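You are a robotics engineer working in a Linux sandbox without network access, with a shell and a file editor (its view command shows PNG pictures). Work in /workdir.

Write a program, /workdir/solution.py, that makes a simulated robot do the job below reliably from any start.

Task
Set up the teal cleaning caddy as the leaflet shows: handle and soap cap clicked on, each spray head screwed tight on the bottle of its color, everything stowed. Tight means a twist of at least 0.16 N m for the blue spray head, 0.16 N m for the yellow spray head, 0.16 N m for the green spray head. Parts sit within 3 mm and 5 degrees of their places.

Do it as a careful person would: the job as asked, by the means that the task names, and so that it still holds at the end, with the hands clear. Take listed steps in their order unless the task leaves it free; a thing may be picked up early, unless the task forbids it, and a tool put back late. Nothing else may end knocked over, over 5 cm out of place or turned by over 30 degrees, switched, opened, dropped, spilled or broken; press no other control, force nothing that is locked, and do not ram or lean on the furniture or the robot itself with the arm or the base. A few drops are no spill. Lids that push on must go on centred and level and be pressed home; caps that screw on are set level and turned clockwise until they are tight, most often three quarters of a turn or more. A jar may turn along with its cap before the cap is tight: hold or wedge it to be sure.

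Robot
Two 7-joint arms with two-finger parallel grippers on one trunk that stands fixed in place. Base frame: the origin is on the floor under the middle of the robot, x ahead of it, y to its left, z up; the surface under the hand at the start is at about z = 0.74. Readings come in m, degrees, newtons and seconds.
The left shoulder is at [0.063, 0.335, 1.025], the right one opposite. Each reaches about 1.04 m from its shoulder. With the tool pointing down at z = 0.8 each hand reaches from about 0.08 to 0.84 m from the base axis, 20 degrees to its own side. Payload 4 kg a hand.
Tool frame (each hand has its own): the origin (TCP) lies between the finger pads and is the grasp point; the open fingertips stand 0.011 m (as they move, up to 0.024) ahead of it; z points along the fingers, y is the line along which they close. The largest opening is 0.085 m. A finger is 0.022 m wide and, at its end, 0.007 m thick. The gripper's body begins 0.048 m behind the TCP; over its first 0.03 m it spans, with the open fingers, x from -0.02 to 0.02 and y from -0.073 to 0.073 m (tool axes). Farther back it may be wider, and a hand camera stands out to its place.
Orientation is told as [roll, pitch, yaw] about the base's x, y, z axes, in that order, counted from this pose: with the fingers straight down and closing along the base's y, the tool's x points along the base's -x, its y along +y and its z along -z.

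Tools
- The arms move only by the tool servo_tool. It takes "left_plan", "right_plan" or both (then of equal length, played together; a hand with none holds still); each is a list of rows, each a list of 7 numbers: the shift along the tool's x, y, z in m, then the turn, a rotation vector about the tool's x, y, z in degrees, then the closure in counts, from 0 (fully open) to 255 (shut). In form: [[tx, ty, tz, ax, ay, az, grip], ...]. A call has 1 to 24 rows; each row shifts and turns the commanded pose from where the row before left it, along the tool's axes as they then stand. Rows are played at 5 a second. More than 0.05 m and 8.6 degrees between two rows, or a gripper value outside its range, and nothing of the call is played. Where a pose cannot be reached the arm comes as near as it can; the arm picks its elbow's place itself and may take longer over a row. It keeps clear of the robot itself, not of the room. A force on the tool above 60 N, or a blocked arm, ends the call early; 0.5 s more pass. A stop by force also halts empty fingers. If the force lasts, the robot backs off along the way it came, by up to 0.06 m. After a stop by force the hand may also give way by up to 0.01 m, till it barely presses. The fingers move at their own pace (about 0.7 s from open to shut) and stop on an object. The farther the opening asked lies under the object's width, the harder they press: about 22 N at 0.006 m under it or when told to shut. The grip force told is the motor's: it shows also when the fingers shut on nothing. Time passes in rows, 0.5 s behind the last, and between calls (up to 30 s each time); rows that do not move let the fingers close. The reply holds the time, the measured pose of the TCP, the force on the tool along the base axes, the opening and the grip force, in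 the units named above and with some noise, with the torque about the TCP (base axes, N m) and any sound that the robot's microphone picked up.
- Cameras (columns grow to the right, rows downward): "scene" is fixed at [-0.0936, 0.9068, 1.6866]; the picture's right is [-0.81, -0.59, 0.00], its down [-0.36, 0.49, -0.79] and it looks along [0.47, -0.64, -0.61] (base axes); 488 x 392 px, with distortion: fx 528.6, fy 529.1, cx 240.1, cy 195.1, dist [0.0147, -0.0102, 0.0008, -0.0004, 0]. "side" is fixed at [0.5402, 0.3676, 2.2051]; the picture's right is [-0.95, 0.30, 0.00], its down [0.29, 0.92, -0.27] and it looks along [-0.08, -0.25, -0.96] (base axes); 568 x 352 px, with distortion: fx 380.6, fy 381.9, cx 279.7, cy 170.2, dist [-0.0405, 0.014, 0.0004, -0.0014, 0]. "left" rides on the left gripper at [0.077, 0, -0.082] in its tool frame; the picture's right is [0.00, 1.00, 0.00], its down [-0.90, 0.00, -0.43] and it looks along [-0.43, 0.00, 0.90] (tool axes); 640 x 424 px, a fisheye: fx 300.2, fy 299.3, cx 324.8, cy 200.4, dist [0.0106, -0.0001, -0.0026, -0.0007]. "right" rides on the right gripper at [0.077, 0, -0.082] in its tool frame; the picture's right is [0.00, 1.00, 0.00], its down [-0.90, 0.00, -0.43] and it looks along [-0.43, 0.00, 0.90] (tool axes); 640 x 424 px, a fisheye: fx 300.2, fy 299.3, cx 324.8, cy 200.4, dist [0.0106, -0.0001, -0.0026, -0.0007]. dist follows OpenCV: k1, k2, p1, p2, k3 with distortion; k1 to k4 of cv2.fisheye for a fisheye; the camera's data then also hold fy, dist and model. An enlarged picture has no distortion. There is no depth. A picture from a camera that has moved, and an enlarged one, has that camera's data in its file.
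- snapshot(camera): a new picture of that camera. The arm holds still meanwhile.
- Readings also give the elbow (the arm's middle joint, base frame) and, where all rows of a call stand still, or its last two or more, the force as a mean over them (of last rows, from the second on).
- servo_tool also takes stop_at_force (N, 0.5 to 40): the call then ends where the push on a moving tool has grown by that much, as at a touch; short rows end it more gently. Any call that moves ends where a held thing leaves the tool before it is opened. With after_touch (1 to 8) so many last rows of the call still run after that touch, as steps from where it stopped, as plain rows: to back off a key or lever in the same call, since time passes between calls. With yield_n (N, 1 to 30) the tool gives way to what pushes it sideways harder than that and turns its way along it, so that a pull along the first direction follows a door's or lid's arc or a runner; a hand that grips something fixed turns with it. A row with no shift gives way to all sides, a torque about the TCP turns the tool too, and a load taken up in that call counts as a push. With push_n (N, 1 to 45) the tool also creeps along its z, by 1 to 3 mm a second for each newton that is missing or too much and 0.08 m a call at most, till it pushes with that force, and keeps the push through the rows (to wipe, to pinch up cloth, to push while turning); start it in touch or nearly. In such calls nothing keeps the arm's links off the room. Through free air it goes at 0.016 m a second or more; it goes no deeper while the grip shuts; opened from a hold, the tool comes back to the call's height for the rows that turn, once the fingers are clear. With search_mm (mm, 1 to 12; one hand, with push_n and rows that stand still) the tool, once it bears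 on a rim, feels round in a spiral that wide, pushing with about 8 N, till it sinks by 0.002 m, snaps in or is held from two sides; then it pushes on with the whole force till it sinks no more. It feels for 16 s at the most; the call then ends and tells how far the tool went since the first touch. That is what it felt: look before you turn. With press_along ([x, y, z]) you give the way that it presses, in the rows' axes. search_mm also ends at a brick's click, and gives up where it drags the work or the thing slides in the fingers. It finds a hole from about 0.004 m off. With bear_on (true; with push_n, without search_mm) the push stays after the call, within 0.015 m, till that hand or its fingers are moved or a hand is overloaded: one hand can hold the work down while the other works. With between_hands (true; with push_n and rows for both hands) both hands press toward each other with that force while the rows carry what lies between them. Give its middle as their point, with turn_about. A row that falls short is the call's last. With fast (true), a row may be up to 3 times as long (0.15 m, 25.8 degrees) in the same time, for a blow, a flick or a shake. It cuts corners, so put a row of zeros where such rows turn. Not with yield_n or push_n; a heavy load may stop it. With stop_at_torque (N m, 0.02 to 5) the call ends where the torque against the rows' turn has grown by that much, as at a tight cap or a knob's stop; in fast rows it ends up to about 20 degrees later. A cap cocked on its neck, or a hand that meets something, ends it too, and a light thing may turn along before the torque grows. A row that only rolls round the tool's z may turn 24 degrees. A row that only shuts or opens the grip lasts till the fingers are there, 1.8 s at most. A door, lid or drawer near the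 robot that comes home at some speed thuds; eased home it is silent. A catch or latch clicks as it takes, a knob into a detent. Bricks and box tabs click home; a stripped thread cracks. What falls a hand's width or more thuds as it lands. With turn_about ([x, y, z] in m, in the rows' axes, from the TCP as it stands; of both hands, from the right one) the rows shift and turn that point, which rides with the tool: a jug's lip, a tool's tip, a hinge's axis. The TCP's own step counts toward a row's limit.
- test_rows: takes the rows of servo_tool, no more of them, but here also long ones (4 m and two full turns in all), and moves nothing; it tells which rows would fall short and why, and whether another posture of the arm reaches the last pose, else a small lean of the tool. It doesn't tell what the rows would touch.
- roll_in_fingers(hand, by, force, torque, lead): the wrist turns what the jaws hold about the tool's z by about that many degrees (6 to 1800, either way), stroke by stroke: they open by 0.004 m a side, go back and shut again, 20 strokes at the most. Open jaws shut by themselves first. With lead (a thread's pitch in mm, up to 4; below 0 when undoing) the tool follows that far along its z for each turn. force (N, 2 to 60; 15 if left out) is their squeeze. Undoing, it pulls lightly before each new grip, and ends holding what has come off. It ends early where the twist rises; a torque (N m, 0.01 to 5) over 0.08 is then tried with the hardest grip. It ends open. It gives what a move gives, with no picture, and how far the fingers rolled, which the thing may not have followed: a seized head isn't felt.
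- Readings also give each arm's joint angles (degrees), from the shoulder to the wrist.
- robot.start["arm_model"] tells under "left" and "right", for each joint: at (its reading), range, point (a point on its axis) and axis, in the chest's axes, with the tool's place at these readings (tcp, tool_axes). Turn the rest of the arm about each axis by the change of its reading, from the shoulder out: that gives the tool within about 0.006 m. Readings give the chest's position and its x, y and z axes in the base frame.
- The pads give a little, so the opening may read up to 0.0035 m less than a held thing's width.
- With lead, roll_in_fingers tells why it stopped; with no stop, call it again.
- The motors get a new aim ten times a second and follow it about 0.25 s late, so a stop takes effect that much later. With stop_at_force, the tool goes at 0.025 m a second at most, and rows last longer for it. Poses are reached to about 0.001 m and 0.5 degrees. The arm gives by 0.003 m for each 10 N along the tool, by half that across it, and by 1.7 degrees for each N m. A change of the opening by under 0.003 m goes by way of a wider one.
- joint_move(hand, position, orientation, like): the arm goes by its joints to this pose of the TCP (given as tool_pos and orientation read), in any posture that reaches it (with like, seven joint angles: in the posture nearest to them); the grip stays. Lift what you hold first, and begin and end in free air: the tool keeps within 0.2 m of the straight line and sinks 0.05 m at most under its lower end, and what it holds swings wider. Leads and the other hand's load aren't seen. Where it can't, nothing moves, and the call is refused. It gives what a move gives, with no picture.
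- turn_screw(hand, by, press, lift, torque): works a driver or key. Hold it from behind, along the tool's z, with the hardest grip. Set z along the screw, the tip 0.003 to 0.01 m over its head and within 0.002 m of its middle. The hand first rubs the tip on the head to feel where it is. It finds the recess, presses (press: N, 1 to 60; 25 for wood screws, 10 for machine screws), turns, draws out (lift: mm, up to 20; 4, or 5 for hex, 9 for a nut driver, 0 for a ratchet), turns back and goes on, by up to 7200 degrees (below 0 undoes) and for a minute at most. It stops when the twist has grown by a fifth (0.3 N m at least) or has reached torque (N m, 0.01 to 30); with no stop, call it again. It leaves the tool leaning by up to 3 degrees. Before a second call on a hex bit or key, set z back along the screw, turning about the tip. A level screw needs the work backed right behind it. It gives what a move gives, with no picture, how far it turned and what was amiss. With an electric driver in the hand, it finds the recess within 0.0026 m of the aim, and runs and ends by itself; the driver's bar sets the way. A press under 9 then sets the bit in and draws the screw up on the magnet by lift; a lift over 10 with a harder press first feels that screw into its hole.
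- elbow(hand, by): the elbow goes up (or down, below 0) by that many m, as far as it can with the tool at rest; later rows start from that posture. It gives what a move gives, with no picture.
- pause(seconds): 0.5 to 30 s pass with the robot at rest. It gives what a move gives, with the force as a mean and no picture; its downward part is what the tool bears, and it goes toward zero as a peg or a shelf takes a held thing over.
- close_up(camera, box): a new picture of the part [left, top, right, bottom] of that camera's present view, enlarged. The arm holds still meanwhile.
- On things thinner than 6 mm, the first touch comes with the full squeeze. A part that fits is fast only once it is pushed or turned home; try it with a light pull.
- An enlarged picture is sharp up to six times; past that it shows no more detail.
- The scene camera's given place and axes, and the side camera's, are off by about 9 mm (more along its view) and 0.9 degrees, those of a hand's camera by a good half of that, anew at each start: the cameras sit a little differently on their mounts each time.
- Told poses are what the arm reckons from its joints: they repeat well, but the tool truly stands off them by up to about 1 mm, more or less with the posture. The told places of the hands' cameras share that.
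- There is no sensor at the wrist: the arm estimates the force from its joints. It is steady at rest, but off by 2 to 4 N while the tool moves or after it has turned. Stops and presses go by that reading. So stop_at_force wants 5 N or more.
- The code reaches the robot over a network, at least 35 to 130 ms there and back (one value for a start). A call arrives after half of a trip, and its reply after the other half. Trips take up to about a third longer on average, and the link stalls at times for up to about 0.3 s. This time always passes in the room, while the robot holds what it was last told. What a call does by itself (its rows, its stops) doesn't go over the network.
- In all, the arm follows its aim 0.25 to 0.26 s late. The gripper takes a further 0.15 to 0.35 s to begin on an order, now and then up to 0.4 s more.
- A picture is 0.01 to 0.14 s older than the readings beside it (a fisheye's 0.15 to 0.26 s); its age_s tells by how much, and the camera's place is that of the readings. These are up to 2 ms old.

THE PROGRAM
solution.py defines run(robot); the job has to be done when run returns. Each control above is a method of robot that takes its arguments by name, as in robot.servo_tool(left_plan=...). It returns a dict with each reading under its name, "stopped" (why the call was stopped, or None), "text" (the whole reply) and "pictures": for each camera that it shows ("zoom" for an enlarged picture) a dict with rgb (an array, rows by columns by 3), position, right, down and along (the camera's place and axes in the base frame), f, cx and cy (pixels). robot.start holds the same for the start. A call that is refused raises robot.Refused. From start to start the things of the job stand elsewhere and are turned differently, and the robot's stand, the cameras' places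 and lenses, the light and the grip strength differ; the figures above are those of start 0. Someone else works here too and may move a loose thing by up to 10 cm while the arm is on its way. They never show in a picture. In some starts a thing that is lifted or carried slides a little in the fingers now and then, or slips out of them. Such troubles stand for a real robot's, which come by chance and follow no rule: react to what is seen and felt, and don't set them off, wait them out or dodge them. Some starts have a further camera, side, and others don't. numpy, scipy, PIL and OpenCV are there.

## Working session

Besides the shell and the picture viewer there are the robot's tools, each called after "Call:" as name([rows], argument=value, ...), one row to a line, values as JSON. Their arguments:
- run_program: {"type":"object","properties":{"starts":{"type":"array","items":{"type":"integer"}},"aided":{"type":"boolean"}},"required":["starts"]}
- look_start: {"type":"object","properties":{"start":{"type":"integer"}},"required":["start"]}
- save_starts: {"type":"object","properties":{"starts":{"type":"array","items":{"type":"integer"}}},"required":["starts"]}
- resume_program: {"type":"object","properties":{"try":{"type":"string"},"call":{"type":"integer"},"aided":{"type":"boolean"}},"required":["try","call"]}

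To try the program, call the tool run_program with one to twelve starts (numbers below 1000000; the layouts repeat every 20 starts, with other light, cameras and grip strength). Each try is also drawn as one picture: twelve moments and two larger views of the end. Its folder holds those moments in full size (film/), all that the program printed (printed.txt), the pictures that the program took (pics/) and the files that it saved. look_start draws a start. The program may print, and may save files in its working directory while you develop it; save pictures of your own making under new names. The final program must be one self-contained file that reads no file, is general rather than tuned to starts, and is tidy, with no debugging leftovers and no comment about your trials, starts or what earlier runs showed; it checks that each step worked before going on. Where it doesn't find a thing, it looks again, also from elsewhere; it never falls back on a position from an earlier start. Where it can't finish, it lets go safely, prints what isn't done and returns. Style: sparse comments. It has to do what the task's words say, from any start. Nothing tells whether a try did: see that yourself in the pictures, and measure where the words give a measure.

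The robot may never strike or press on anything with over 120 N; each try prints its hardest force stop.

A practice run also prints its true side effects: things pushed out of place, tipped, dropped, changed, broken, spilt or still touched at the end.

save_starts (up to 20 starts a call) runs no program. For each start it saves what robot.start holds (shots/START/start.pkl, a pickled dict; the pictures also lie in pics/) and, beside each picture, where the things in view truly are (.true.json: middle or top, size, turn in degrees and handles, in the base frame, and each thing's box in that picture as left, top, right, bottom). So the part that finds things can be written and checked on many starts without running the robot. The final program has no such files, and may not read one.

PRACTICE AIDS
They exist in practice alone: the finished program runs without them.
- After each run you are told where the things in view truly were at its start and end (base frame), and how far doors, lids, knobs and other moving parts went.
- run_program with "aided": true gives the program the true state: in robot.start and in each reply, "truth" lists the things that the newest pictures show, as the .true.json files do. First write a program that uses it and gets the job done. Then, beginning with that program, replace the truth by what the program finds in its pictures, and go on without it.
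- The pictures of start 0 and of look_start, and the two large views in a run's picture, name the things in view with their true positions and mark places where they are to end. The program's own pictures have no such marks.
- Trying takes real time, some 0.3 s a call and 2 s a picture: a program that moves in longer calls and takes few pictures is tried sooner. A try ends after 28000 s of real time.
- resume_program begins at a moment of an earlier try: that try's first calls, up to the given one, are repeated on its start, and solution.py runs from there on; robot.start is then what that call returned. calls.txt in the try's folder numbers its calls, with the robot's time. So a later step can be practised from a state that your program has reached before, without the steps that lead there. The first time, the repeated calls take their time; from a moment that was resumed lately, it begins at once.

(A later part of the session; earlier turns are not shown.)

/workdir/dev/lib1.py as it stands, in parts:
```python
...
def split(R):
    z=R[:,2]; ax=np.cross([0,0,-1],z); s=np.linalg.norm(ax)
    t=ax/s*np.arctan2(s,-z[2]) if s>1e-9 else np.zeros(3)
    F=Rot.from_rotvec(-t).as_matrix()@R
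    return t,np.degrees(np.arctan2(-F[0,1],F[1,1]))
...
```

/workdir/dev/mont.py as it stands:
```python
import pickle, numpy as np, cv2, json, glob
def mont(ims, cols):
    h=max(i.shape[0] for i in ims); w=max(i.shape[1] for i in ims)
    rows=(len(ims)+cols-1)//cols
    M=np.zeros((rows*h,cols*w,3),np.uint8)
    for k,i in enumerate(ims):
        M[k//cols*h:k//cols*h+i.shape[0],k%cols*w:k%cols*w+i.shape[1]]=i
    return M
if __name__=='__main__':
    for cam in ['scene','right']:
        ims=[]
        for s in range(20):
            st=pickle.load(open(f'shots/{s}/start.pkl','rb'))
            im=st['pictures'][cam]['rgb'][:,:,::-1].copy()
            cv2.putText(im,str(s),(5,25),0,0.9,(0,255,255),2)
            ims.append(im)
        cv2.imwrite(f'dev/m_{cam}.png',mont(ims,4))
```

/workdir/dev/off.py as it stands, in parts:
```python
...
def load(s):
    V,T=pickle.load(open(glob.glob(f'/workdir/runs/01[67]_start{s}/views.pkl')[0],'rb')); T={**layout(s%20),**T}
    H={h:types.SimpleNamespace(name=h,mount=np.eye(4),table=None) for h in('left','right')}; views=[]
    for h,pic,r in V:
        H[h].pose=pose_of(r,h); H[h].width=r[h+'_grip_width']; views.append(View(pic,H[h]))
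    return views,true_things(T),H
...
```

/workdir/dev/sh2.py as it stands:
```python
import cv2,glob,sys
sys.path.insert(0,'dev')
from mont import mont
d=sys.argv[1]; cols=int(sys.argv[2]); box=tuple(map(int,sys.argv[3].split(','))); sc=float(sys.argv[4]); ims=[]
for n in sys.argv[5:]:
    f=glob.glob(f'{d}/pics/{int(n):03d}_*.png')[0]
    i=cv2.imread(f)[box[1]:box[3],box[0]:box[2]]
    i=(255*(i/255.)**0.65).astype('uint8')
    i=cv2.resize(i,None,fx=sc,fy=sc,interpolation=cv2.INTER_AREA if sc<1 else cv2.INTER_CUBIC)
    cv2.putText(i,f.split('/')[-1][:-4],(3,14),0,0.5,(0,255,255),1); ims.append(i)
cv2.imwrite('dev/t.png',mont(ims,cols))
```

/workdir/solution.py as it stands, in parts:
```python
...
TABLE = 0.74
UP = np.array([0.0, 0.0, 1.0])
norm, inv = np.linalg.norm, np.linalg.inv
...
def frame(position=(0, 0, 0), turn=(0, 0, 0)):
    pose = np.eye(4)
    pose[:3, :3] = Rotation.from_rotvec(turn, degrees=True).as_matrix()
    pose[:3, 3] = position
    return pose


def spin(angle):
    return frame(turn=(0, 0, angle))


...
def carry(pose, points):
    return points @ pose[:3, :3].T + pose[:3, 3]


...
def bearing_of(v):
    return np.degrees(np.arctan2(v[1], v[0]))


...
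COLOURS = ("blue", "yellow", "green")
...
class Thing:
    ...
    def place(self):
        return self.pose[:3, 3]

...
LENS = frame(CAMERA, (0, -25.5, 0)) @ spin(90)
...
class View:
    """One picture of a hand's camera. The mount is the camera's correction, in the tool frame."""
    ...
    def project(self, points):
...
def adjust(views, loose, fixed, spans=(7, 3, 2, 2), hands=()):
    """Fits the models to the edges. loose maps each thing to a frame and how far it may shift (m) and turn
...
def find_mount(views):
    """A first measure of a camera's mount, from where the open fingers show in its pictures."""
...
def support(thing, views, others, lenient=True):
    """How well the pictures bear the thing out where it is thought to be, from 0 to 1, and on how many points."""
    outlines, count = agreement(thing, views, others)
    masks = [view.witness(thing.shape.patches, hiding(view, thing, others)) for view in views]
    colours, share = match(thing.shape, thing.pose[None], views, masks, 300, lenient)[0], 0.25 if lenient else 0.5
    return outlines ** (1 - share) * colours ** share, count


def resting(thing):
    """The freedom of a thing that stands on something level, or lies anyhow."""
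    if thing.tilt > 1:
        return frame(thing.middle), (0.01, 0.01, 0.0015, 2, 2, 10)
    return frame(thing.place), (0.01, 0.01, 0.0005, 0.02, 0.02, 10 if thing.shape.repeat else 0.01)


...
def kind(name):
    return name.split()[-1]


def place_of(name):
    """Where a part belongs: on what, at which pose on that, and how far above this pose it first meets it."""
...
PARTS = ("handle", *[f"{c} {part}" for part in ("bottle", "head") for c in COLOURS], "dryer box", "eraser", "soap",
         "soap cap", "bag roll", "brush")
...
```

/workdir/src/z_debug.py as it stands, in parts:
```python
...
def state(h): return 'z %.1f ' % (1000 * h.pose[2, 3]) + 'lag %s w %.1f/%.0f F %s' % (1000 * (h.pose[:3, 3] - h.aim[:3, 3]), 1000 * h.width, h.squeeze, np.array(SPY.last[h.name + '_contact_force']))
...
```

View /workdir/dev/t.png

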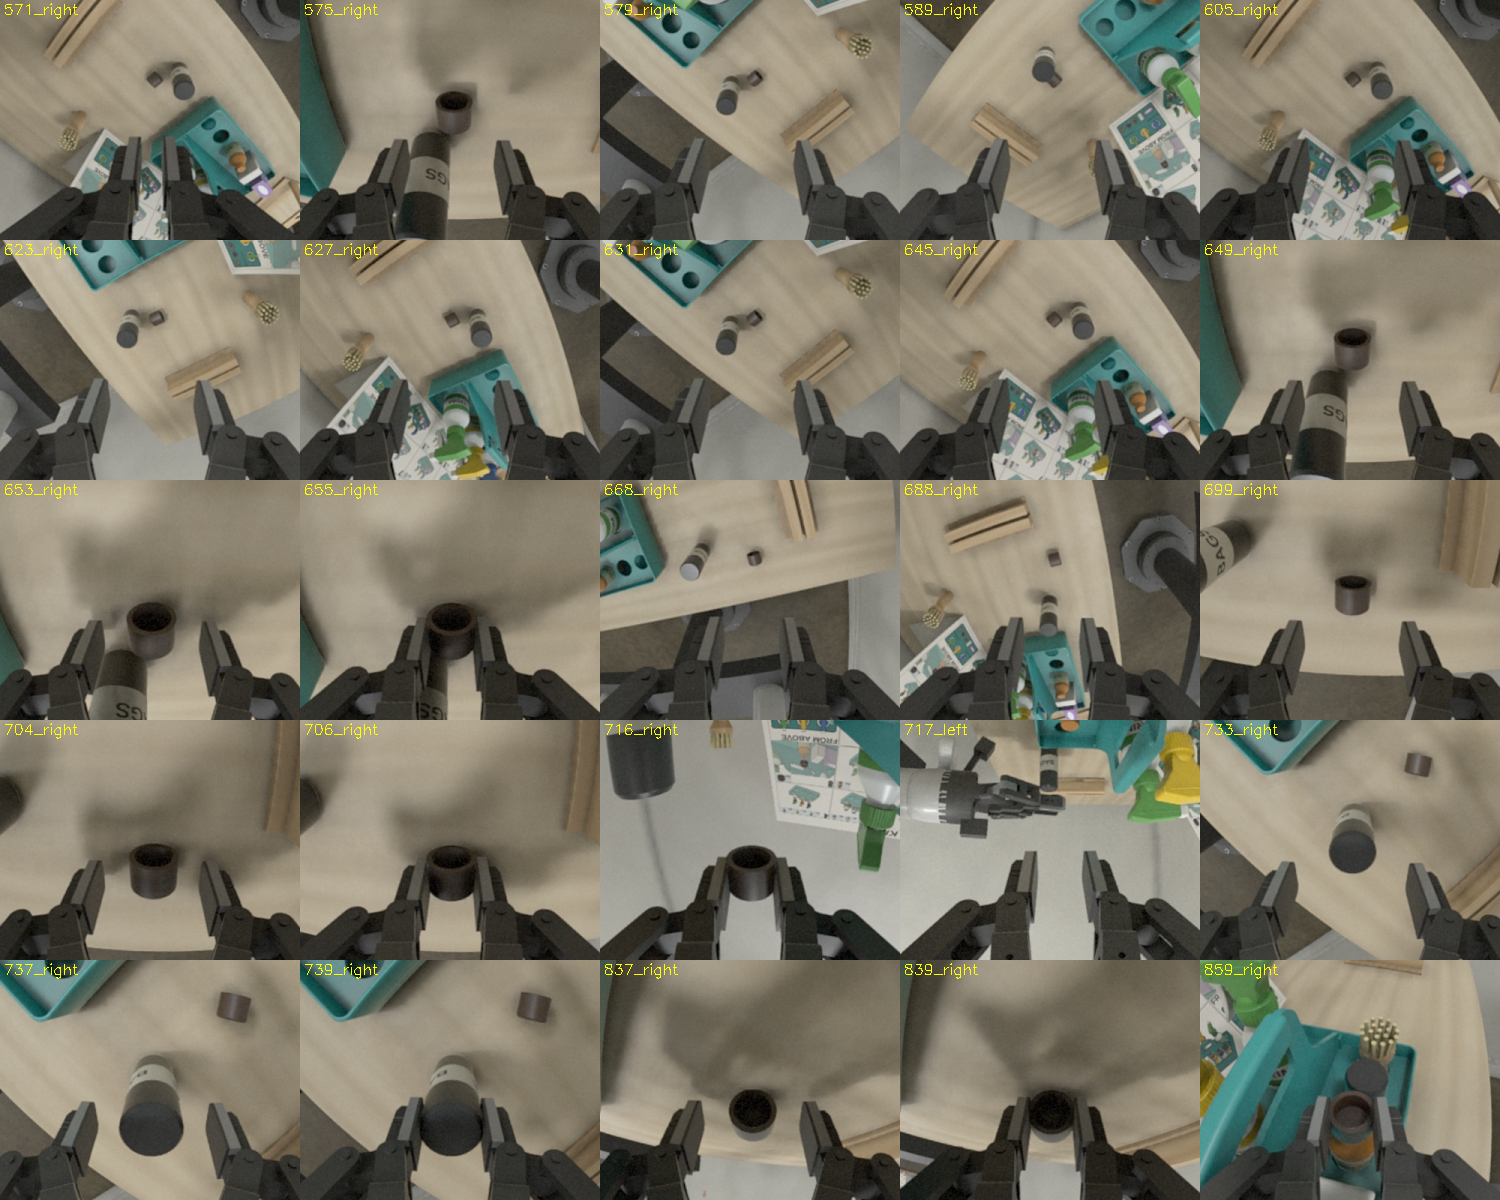

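```bash
cd /workdir; python3 dev/sh2.py runs/038_start116 4 0,0,640,424 0.58 47 51 56 64 71 81 89 96 113 121 126 144 155 180 190 196 209 216 246 254 258 265 272 277
cat > dev/endcheck.py <<'EOF'
import numpy as np
# start: caddy x y yaw | 3 bottles | box x y yaw | eraser x y yaw | soap | roll | brush | handle x y yaw | 3 heads x y yaw | cap
D='''108 671 41 -90 719 123 718 42 716 -39 621 132 90 620 71 -90 621 25 621 -22 620 -67 671 41 90 733 123 180 731 43 -179 730 -39 -180 621 25
113 629 42 -13 561 106 640 88 720 68 529 14 -13 588 0 167 632 -11 678 -21 724 -30 629 42 -13 564 119 -103 643 101 -103 722 81 -102 632 -11
101 595 -41 -92 646 41 642 -41 642 -122 547 52 -92 547 -9 88 546 -55 543 -101 542 -146 595 -41 88 659 41 179 655 -41 178 655 -123 179 546 -55
117 535 -114 -88 581 -30 584 -111 586 -193 482 -25 -88 484 -86 92 486 -132 488 -180 490 -224 535 -114 92 594 -30 -178 597 -111 -178 599 -193 -177 486 -132
102 513 -37 -90 562 44 562 -37 560 -121 463 55 89 464 -6 90 463 -53 463 -100 463 -146 513 -37 89 575 44 179 575 -37 180 573 -121 180 463 -53
103 536 51 -156 631 40 556 8 482 -26 599 134 -157 543 108 24 500 91 459 71 417 52 536 51 23 636 28 115 562 -4 114 487 -38 114 500 91
104 478 97 -6 399 152 483 142 562 134 382 56 174 444 49 -6 488 44 534 40 581 35 478 97 -6 400 165 -96 484 156 -96 564 147 -96 488 44
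105 580 43 88 529 -37 534 44 537 127 626 -50 -92 628 11 -93 630 58 633 103 635 149 580 43 88 516 -37 -2 521 45 -2 524 127 -2 630 58
106 564 17 -93 615 98 613 15 606 -66 519 110 87 516 50 -92 514 2 512 -43 510 -89 564 17 88 628 97 178 626 15 178 620 -66 178 514 2
107 638 105 -83 677 192 684 110 695 30 578 191 -84 583 129 96 590 84 595 37 601 -6 638 105 96 690 194 -173 698 111 -174 709 31 -173 590 84
109 500 -103 -91 549 -21 546 -104 547 -186 451 -11 89 449 -71 -91 451 -119 449 -165 448 -211 500 -103 89 562 -22 179 559 -105 179 560 -186 179 451 -119
110 622 6 87 572 -74 576 8 580 89 669 -88 -92 671 -26 88 672 20 675 66 678 111 622 6 87 559 -74 -3 563 8 -2 567 89 -2 672 20
111 556 107 -94 609 184 604 104 599 21 513 202 -94 509 140 86 505 95 502 48 501 3 556 107 86 622 183 176 618 103 177 612 20 177 505 95
112 512 65 -90 560 146 560 66 558 -16 461 157 89 461 97 90 461 50 461 4 462 -41 512 65 90 573 146 -180 573 66 -180 571 -16 -180 461 50
114 541 37 -89 589 120 588 38 591 -45 491 127 -89 490 66 -89 491 20 492 -27 492 -72 541 37 91 602 120 -179 602 38 -179 604 -45 -178 491 20
115 538 30 -84 578 116 584 35 594 -46 479 116 96 485 55 -85 488 8 494 -38 500 -82 538 30 96 592 117 -174 597 36 -174 607 -44 -174 488 8
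116 550 90 -155 645 82 572 46 498 11 611 175 -154 555 147 25 514 129 472 108 432 89 550 90 25 651 70 116 578 34 116 503 -1 115 514 129
118 613 -87 -90 662 -5 661 -88 661 -168 563 5 -91 563 -57 -90 565 -103 564 -149 563 -194 613 -87 90 676 -5 -180 674 -88 179 674 -168 -180 480 101
119 551 13 -175 637 -27 555 -35 473 -42 637 72 5 576 66 -175 529 62 484 58 440 54 551 13 5 638 -40 96 556 -48 95 474 -55 95 529 62
100 502 20 5 414 60 499 68 580 74 415 -36 4 476 -31 -175 522 -29 570 -25 614 -21 502 20 5 413 73 -85 497 81 -85 579 87 -84 522 -29'''
P=[('bb',-82,47,0),('yb',0,47,0),('gb',82,47,0),('box',-90,-50,1),('eraser',-30,-50,1),('soap',16,-50,0),('roll',63,-50,0),('brush',108,-50,0),('handle',0,0,1),('bh',-82,60.3,2),('yh',0,60.3,2),('gh',82,60.3,2),('cap',16,-50,0)]
allo={}
for l in D.split('\n'):
    v=list(map(float,l.split())); s,cx,cy,a=v[:4]; v=v[4:]; r=np.radians(a); R=np.array([[np.cos(r),np.sin(r)],[-np.sin(r),np.cos(r)]]); w=[]; t=0
    for n,x,y,k in P:
        o=R@(np.array(v[:2])-(cx,cy))-(x,y); allo.setdefault(n,[]).append(o); w.append((round(np.hypot(*o),1),n))
        if k: t=max(t,abs((v[2]-a+90)%180-90) if k==1 else abs((v[2]-a+90+180)%360-180))
        v=v[3 if k else 2:]
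    print(int(s),sorted(w)[-2:],'turn',t)
print({n:np.median(o,0).round(1).tolist() for n,o in allo.items()})
EOF
python3 dev/endcheck.py
```

```text
108 [(np.float64(2.4), 'gh'), (np.float64(2.8), 'gb')] turn 1.0
113 [(np.float64(1.5), 'cap'), (np.float64(1.5), 'soap')] turn 1.0
101 [(np.float64(3.3), 'gh'), (np.float64(3.9), 'gb')] turn 1.0
117 [(np.float64(2.0), 'yh'), (np.float64(2.4), 'yb')] turn 1.0
102 [(np.float64(2.0), 'yb'), (np.float64(2.2), 'bb')] turn 1.0
103 [(np.float64(1.7), 'bb'), (np.float64(1.9), 'gb')] turn 1.0
104 [(np.float64(2.7), 'gb'), (np.float64(2.8), 'bh')] turn 0
105 [(np.float64(1.5), 'box'), (np.float64(1.5), 'roll')] turn 1.0
106 [(np.float64(2.1), 'yb'), (np.float64(2.1), 'yh')] turn 1.0
107 [(np.float64(2.4), 'brush'), (np.float64(2.8), 'box')] turn 1.0
109 [(np.float64(1.6), 'yh'), (np.float64(1.9), 'eraser')] turn 0
110 [(np.float64(2.2), 'gh'), (np.float64(2.3), 'box')] turn 1.0
111 [(np.float64(2.1), 'gb'), (np.float64(2.4), 'brush')] turn 1.0
112 [(np.float64(2.2), 'eraser'), (np.float64(2.2), 'roll')] turn 1.0
114 [(np.float64(2.1), 'bh'), (np.float64(2.4), 'bb')] turn 1.0
115 [(np.float64(2.1), 'soap'), (np.float64(2.7), 'bh')] turn 1.0
116 [(np.float64(2.9), 'yh'), (np.float64(3.0), 'gb')] turn 1.0
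118 [(np.float64(2.7), 'bh'), (np.float64(220.2), 'cap')] turn 1.0
119 [(np.float64(1.8), 'cap'), (np.float64(1.8), 'soap')] turn 1.0
100 [(np.float64(2.2), 'bb'), (np.float64(2.4), 'box')] turn 1.0
{'bb': [-0.2, 1.0], 'yb': [-0.3, 0.4], 'gb': [-0.8, 0.6], 'box': [-1.3, 0.0], 'eraser': [-0.2, -0.0], 'soap': [0.1, -0.1], 'roll': [-0.3, -0.0], 'brush': [-0.1, -0.0], 'handle': [0.0, 0.0], 'bh': [0.0, 0.7], 'yh': [-0.1, 0.6], 'gh': [-0.9, 0.6], 'cap': [0.1, -0.2]}
```

View /workdir/dev/t.png

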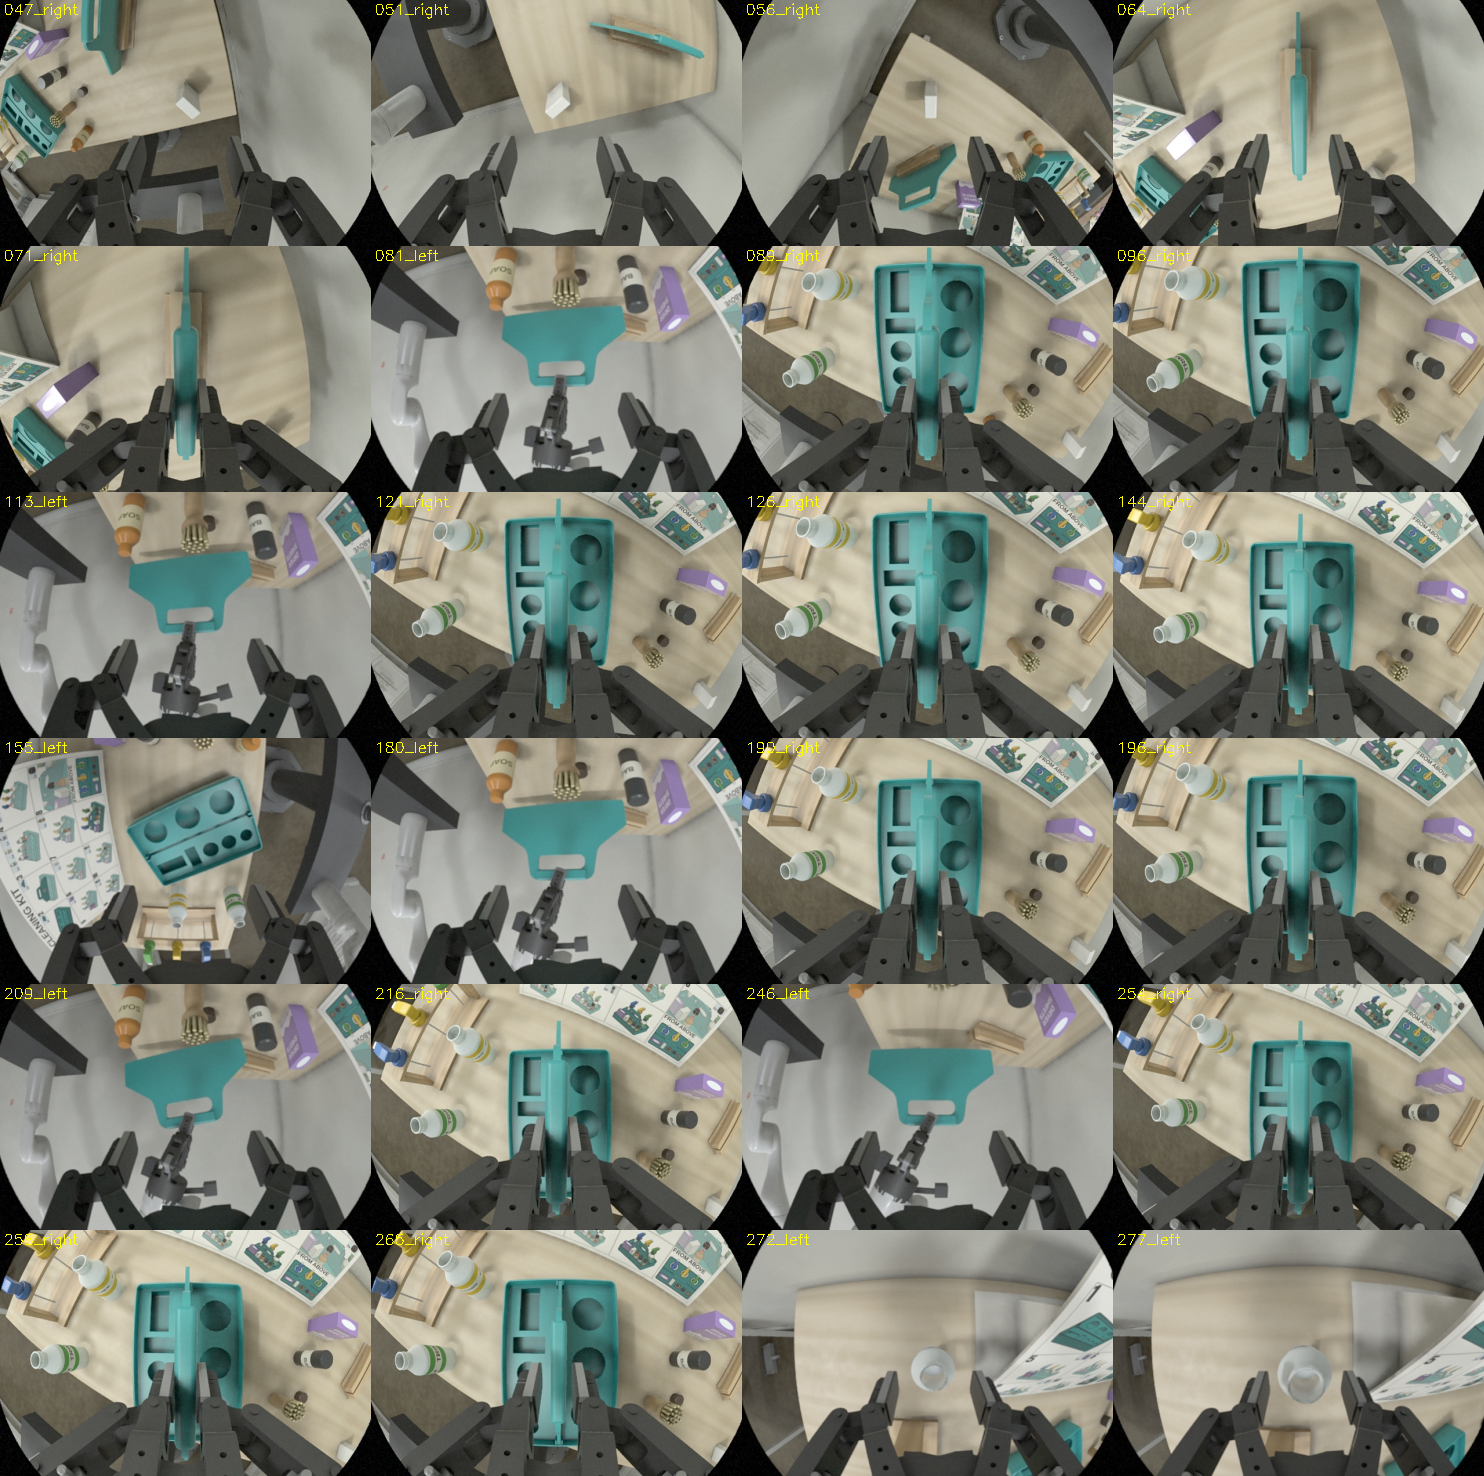

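```bash
cd /workdir; export OMP_NUM_THREADS=1; cat > dev/play.py <<'EOF'
import pickle,glob,numpy as np
np.set_printoptions(suppress=True,precision=2)
W={'blue':-82,'yellow':0,'green':82}; rows=[]; shown=0
for f in sorted(glob.glob('runs/0[23]*/state.pkl')):
    try: steps,looks=pickle.load(open(f,'rb'))
    except Exception as e: continue
    for l in looks[-4:]:
        t=l.get('truth') or {}
        c=t.get('cleaning caddy')
        if not c: continue
        if not shown: print(c); shown=1
        r=np.radians(c['yaw']); R=np.array([[np.cos(r),np.sin(r)],[-np.sin(r),np.cos(r)]])
        for k,x in W.items():
            b=t.get(k+' spray bottle')
            if b and abs(b['centre'][2]-.812)<.002:
                o=R@(1000*(np.array(b['centre'][:2])-c['centre'][:2]))-(x,47)
                if np.hypot(*o)<10: rows.append((f.split('/')[1],k,round(o[0],2),round(o[1],2),round(np.hypot(*o),2),b['tilt']))
rows=sorted({r[:2]:r for r in rows}.values(),key=lambda r:-r[4]); print(len(rows))
for r in rows[:14]: print(*r)
print(np.histogram([r[4] for r in rows],np.arange(0,4.1,.25)))
EOF
python3 dev/play.py
```

```text
{'name': 'cleaning caddy', 'centre': [0.51, -0.035, 0.77], 'size': [0.27, 0.18, 0.06], 'yaw': -90.0, 'tilt': 0, 'foot_top_z': [0.74, 0.8]}
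131
031_start75 yellow 1.28 2.08 2.44 0
030_start89 yellow 2.16 1.05 2.4 0
029_start92 green -1.83 1.41 2.31 0
022_start2 blue -1.0 2.0 2.24 0
023_start2 blue -1.0 2.0 2.24 0
026_start67 blue 1.0 -2.0 2.24 0
026_start72 blue 2.0 1.0 2.24 0
027_start68 blue -1.0 2.0 2.24 0
028_start88 blue -1.0 -2.0 2.24 0
030_start89 blue 2.16 0.61 2.24 0
027_start73 green -1.74 -1.32 2.19 0
025_start65 yellow -0.71 2.01 2.13 0
028_start96 blue -1.2 1.73 2.11 0
027_start76 blue 1.03 1.79 2.07 0
(array([ 8,  7,  7,  9, 20, 22, 14, 18, 23,  3,  0,  0,  0,  0,  0,  0]), array([0.  , 0.25, 0.5 , 0.75, 1.  , 1.25, 1.5 , 1.75, 2.  , 2.25, 2.5 ,
       2.75, 3.  , 3.25, 3.5 , 3.75, 4.  ]))
```

```bash
cd /workdir; export OMP_NUM_THREADS=1; python3 - <<'EOF'
import pickle,glob
for f in sorted(glob.glob('runs/031*/state.pkl'))[:4]:
    steps,looks=pickle.load(open(f,'rb')); t=looks[-1]['truth']; print([(k[:9],v['yaw'],v['centre']) for k,v in t.items()][:3])
EOF
ls runs/036_start101/pics | grep png | sort -n | tail -8 | tr '\n' ' '; ls runs/038_start116/pics | grep png | sort -n | tail -6| tr '\n' ' '; cat dev/v2.py | head -50; cat dev/st.py | head -40
```

```text
[('cleaning ', 86.0, [0.638, -0.02, 0.77]), ('blue spra', 39.0, [0.586, -0.098, 0.812]), ('yellow sp', -160.0, [0.592, -0.016, 0.812])]
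[('cleaning ', -94.0, [0.558, 0.108, 0.77]), ('blue spra', -71.0, [0.611, 0.186, 0.812]), ('yellow sp', -10.0, [0.605, 0.103, 0.812])]
[('cleaning ', -89.0, [0.541, 0.037, 0.77]), ('blue spra', 37.0, [0.586, 0.12, 0.812]), ('yellow sp', -68.0, [0.587, 0.037, 0.812])]
[('cleaning ', -85.0, [0.538, 0.031, 0.77]), ('blue spra', -162.0, [0.579, 0.117, 0.812]), ('yellow sp', -109.0, [0.587, 0.034, 0.812])]
622_right.png 627_right.png 636_right.png 642_right.png 646_right.png 650_right.png 657_left.png 662_left.png 711_right.png 718_right.png 722_right.png 729_left.png 734_left.png 740_left.png """v2.py RUN:call ... crops of looks (env BOX,K,COLS,RAW)"""
from rv import *
ims=[]; k=float(os.environ.get('K',1)); a,b,c,d=map(int,os.environ.get('BOX','0,0,640,424').split(',')); runs={}
for x in sys.argv[1:]:
    r,n=x.split(':'); r=os.path.basename(glob.glob('/workdir/runs/'+r.replace('_','_start'))[0]); R=runs.setdefault(r,Run(r))
    i=[j for j,l in enumerate(R.looks) if l['n']>=int(n)][0]; v,T,st=R.look(i)
    im=draw(v,[] if os.environ.get('RAW') else list(T.values()),k=2)[2*b:2*d,2*a:2*c]; im=cv2.resize(im,None,fx=k/2,fy=k/2,interpolation=cv2.INTER_AREA)
    cv2.putText(im,'%s:%d'%(r[-3:],st['n']),(3,14),0,0.5,(0,255,255),1); ims.append(im)
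cv2.imwrite('/workdir/dev/t.png',mont(ims,int(os.environ.get('COLS',4))))
"""job=state('030_90',282): the Job as it stood at the first step from that call on"""
from off import *
import os
np.set_printoptions(precision=3,suppress=True,linewidth=200)
def state(run,n):
    d=glob.glob('/workdir/runs/'+run.replace('_','_start'))[0]; S,_=pickle.load(open(d+'/state.pkl','rb'))
    what,st=[s for s in S if s[1]['n']>=n][0]; print(what,st['n'])
    job=Job.__new__(Job); job.hands=[]; import off
    slab=Thing('table',frame(UP*TABLE),Shape(Piece('any',1000*st['table'],True),spacing=.03)); off.find_table=lambda v:slab
    sc=job.scene=Scene([]); sc.things={k:Thing(k,p) for k,p in st['things'].items()}; sc.lost,sc.fast=st['lost'],st['fast']
    sc.seats,sc.racked=({k:(sc.things[h],s) for k,(h,s) in st[w].items()} for w in('seats','racked'))
    for x in st['hands']:
        h=Hand.__new__(Hand); h.__dict__.update(x); h.load=h.load and sc.things[h.load]; job.hands.append(h)
    job.__dict__.update(st['job']); return job
def top(things,extra=(),size=420,area=(.28,.95,-.35,.45)):
    k=size/(area[1]-area[0]); im=np.full((size,int(k*(area[3]-area[2])),3),200,np.uint8)
    C={'teal':(140,140,0),'blue':(255,0,0),'yellow':(0,220,220),'green':(0,160,0),'purple':(200,0,160),'orange':(0,120,255),'white':(255,255,255),'black':(30,30,30),'wood':(70,120,160),'brown':(40,60,90),'any':(150,150,150)}
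    ps=sorted([(carry(t.pose,p.corners),p.colour) for t in (*things,*extra) if t.name!='walls' for p in t.shape.pieces if p.colour!='table'],key=lambda x:x[0][:,2].max())
    for c,col in ps:
        h=cv2.convexHull(np.c_[(area[3]-c[:,1])*k,(area[1]-c[:,0])*k].astype(np.int32)); cv2.fillConvexPoly(im,h,C.get(col,(180,220,230))); cv2.polylines(im,[h],True,(0,0,0),1)
    return im
```

```bash
cd /workdir; export OMP_NUM_THREADS=1 OPENBLAS_NUM_THREADS=1; cat > dev/m1.py <<'EOF'
import sys,glob,json,types,cv2,numpy as np
sys.path.insert(0,'/workdir'); sys.path.insert(0,'/workdir/dev')
from solution import *
from mont import mont
np.set_printoptions(suppress=True,precision=1)
class H:
    def __init__(s): s.mount,s.table=np.eye(4),None
def view(f,h,w):
    j=json.load(open(f[:-3]+'json')); j['rgb']=cv2.imread(f)[...,::-1].copy()
    C=np.eye(4); u,_,vt=np.linalg.svd(np.c_[j['right'],j['down'],j['along']]); C[:3,:3]=u@vt; C[:3,3]=j['position']
    h.pose,h.width=C@inv(LENS),w; return View(j,h)
ims=[]
for run,c0,c1 in (('036_start101',(.592,-.041,-92),(.595,-.041,-92)),('038_start116',(.582,.107,-155),(.55,.09,-155)),('036_start108',(.672,.04,-90),(.671,.041,-90)),('037_start104',(.476,.099,-5),(.478,.097,-6))):
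    fs=sorted(glob.glob(f'runs/{run}/pics/*_[lr]*.png'),key=lambda f:int(f.split('/')[-1].split('_')[0])); hs={'left':H(),'right':H()}; vs=[]
    for n,h in hs.items():
        own=[view(f,h,.0853) for f in fs[:8] if n in f]; find_mount(own); vs+=own
    caddy=Thing('caddy',frame((*c0[:2],TABLE),(0,0,c0[2]))); adjust(vs,{caddy:resting(caddy)},[]); adjust(vs,{caddy:resting(caddy)},[],(3,2,2),list(hs.values()))
    end=[view(f,hs['left' if 'left' in f else 'right'],.03) for f in fs[-4:]]
    T={'caddy':Thing('caddy',frame((*c1[:2],TABLE),(0,0,c1[2])))}
    for n in PARTS:
        p=place_of(n); T[n]=Thing(n,T[p.host].pose@p.seat@(frame(-.0062*UP)@spin(-90) if kind(n)=='head' else np.eye(4)))
    rest=lambda *b:[t for t in T.values() if t not in b]
    for _ in range(2):
        for n in ('caddy','handle'): adjust(end,{T[n]:resting(T[n])},rest(T[n]),(3,2,2))
        for c in COLOURS:
            for t in (T[c+' bottle'],T[c+' head']): adjust(end,{t:(t.pose@frame(t.shape.middle),(.004,.004,.001,2,2,4 if t.shape.repeat else .01))},rest(t),(4,3,2,2))
    print(run,'caddy',1000*T['caddy'].place[:2],'%.1f'%bearing_of(T['caddy'].pose[:,0]))
    for c in COLOURS:
        seat=T['caddy'].pose@place_of(c+' bottle').seat; b,h=T[c+' bottle'],T[c+' head']
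        ob,oh=(1000*carry(inv(seat),p)[:2] for p in (b.middle,carry(h.pose,UP*.03)))
        print('  ',c,'bottle',ob,'%.1f tilt %.1f'%(norm(ob),b.tilt),'| head axis',oh,'%.1f tilt %.1f'%(norm(oh),h.tilt),'support %.2f %.2f'%(support(b,end,rest(b))[0],support(h,end,rest(h))[0]))
    if len(ims)<8:
        for v in end:
            u,w=v.project(T['caddy'].middle+.05*UP).astype(int); im=cv2.copyMakeBorder(v.lens['rgb'][...,::-1],150,150,150,150,0)[w+30:w+270,u+10:u+290]; ims.append(cv2.resize(im,None,fx=1.35,fy=1.35,interpolation=cv2.INTER_CUBIC))
cv2.imwrite('dev/t.png',mont(ims,4))
EOF
time python3 dev/m1.py
```

```text
036_start101 caddy [594.9 -40.4] -91.6
   blue bottle [-0.5  1.7] 1.8 tilt 0.5 | head axis [-0.4  1.4] 1.5 tilt 0.3 support 0.52 0.65
   yellow bottle [-1.2 -0.4] 1.3 tilt 0.4 | head axis [-1.1 -0.9] 1.4 tilt 0.4 support 0.47 0.69
   green bottle [-1.6  2.2] 2.7 tilt 0.7 | head axis [-1.6  1.6] 2.3 tilt 0.4 support 0.63 0.68
038_start116 caddy [550.4  90. ] -154.7
   blue bottle [-0.8  1.6] 1.8 tilt 0.6 | head axis [-0.3  1. ] 1.0 tilt 0.9 support 0.57 0.68
   yellow bottle [-0.9  1.8] 2.1 tilt 0.2 | head axis [-0.8  1.6] 1.8 tilt 0.8 support 0.44 0.67
   green bottle [-0.8  1.8] 2.0 tilt 0.7 | head axis [-0.9  1.2] 1.5 tilt 1.1 support 0.46 0.71
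036_start108 caddy [670.2  42.1] -89.9
   blue bottle [0.3 1.3] 1.3 tilt 0.5 | head axis [0.3 1.4] 1.4 tilt 0.1 support 0.70 0.70
   yellow bottle [-0.8  0. ] 0.8 tilt 0.6 | head axis [-0.8 -0.2] 0.8 tilt 0.3 support 0.39 0.57
   green bottle [-1.2 -2. ] 2.3 tilt 0.6 | head axis [-1.4 -2. ] 2.4 tilt 0.4 support 0.57 0.67
037_start104 caddy [477.7  96.4] -5.9
   blue bottle [-2.1  0.3] 2.2 tilt 1.0 | head axis [-2.  -0.3] 2.1 tilt 0.0 support 0.54 0.69
   yellow bottle [ 0.7 -1. ] 1.2 tilt 0.3 | head axis [ 0.4 -1.2] 1.3 tilt 0.3 support 0.48 0.68
   green bottle [-1.4 -1. ] 1.8 tilt 0.7 | head axis [-1.9 -1.5] 2.4 tilt 0.3 support 0.50 0.61
real	0m18.250s
user	0m16.816s
sys	0m1.393s
```

View /workdir/dev/t.png

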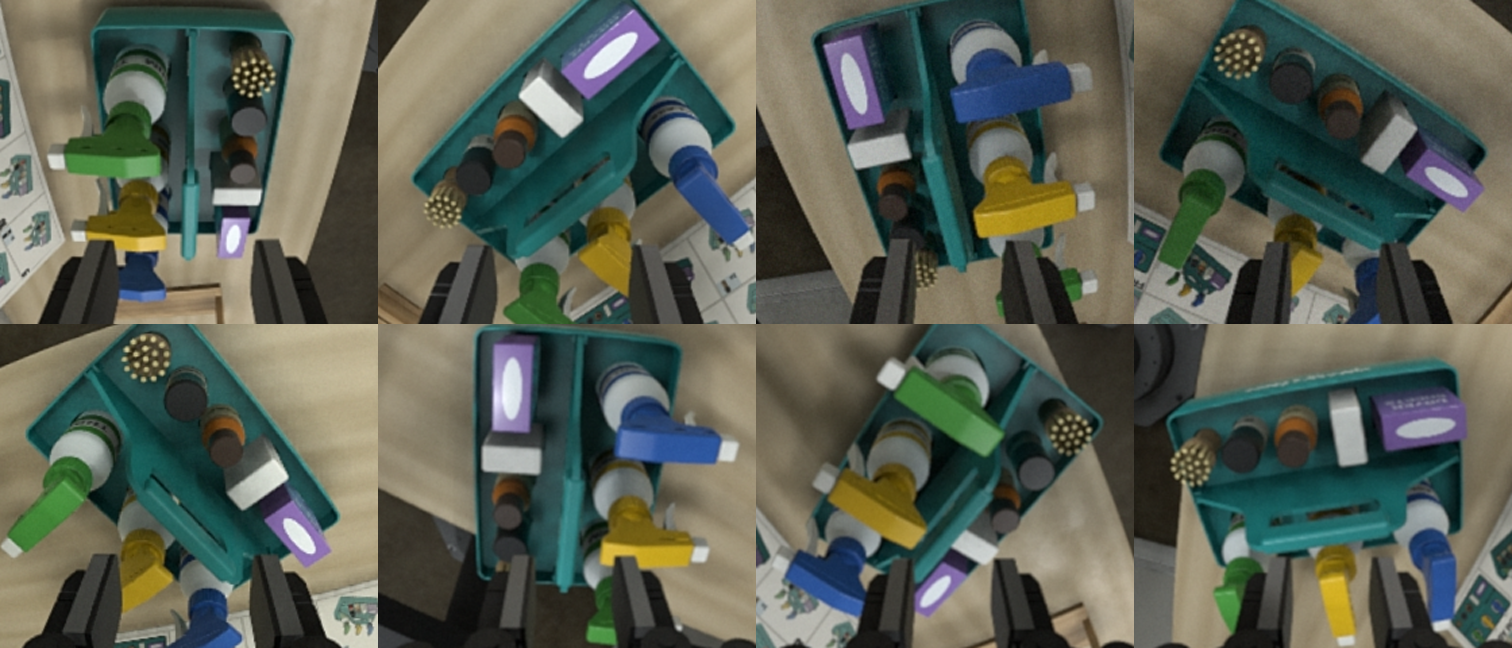

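```bash
cd /workdir; md5sum solution.py runs/03[678]_start*/solution.py | awk '{print $1}' | sort | uniq -c; grep -nE "open\(|pickle|truth|imread|imwrite|sleep" solution.py; grep -n "print(" solution.py; cat runs/03[678]_start*/printed.txt | grep -cE "left the tool"; cat runs/03[678]_start*/printed.txt | grep -c "has slid"; cat runs/03[678]_start*/printed.txt | grep -c "is set up"
```

```text
     21 3d83923b9471f42492022fb6c8b9dd11
2235:                print(f"Setback with the {step[1]}: {trouble}.")
2254:            print(f"Stopped: {trouble}.")
2256:        print(f"Not done: {', '.join(left)}." if left else "The caddy is set up.")
7
20
19
```

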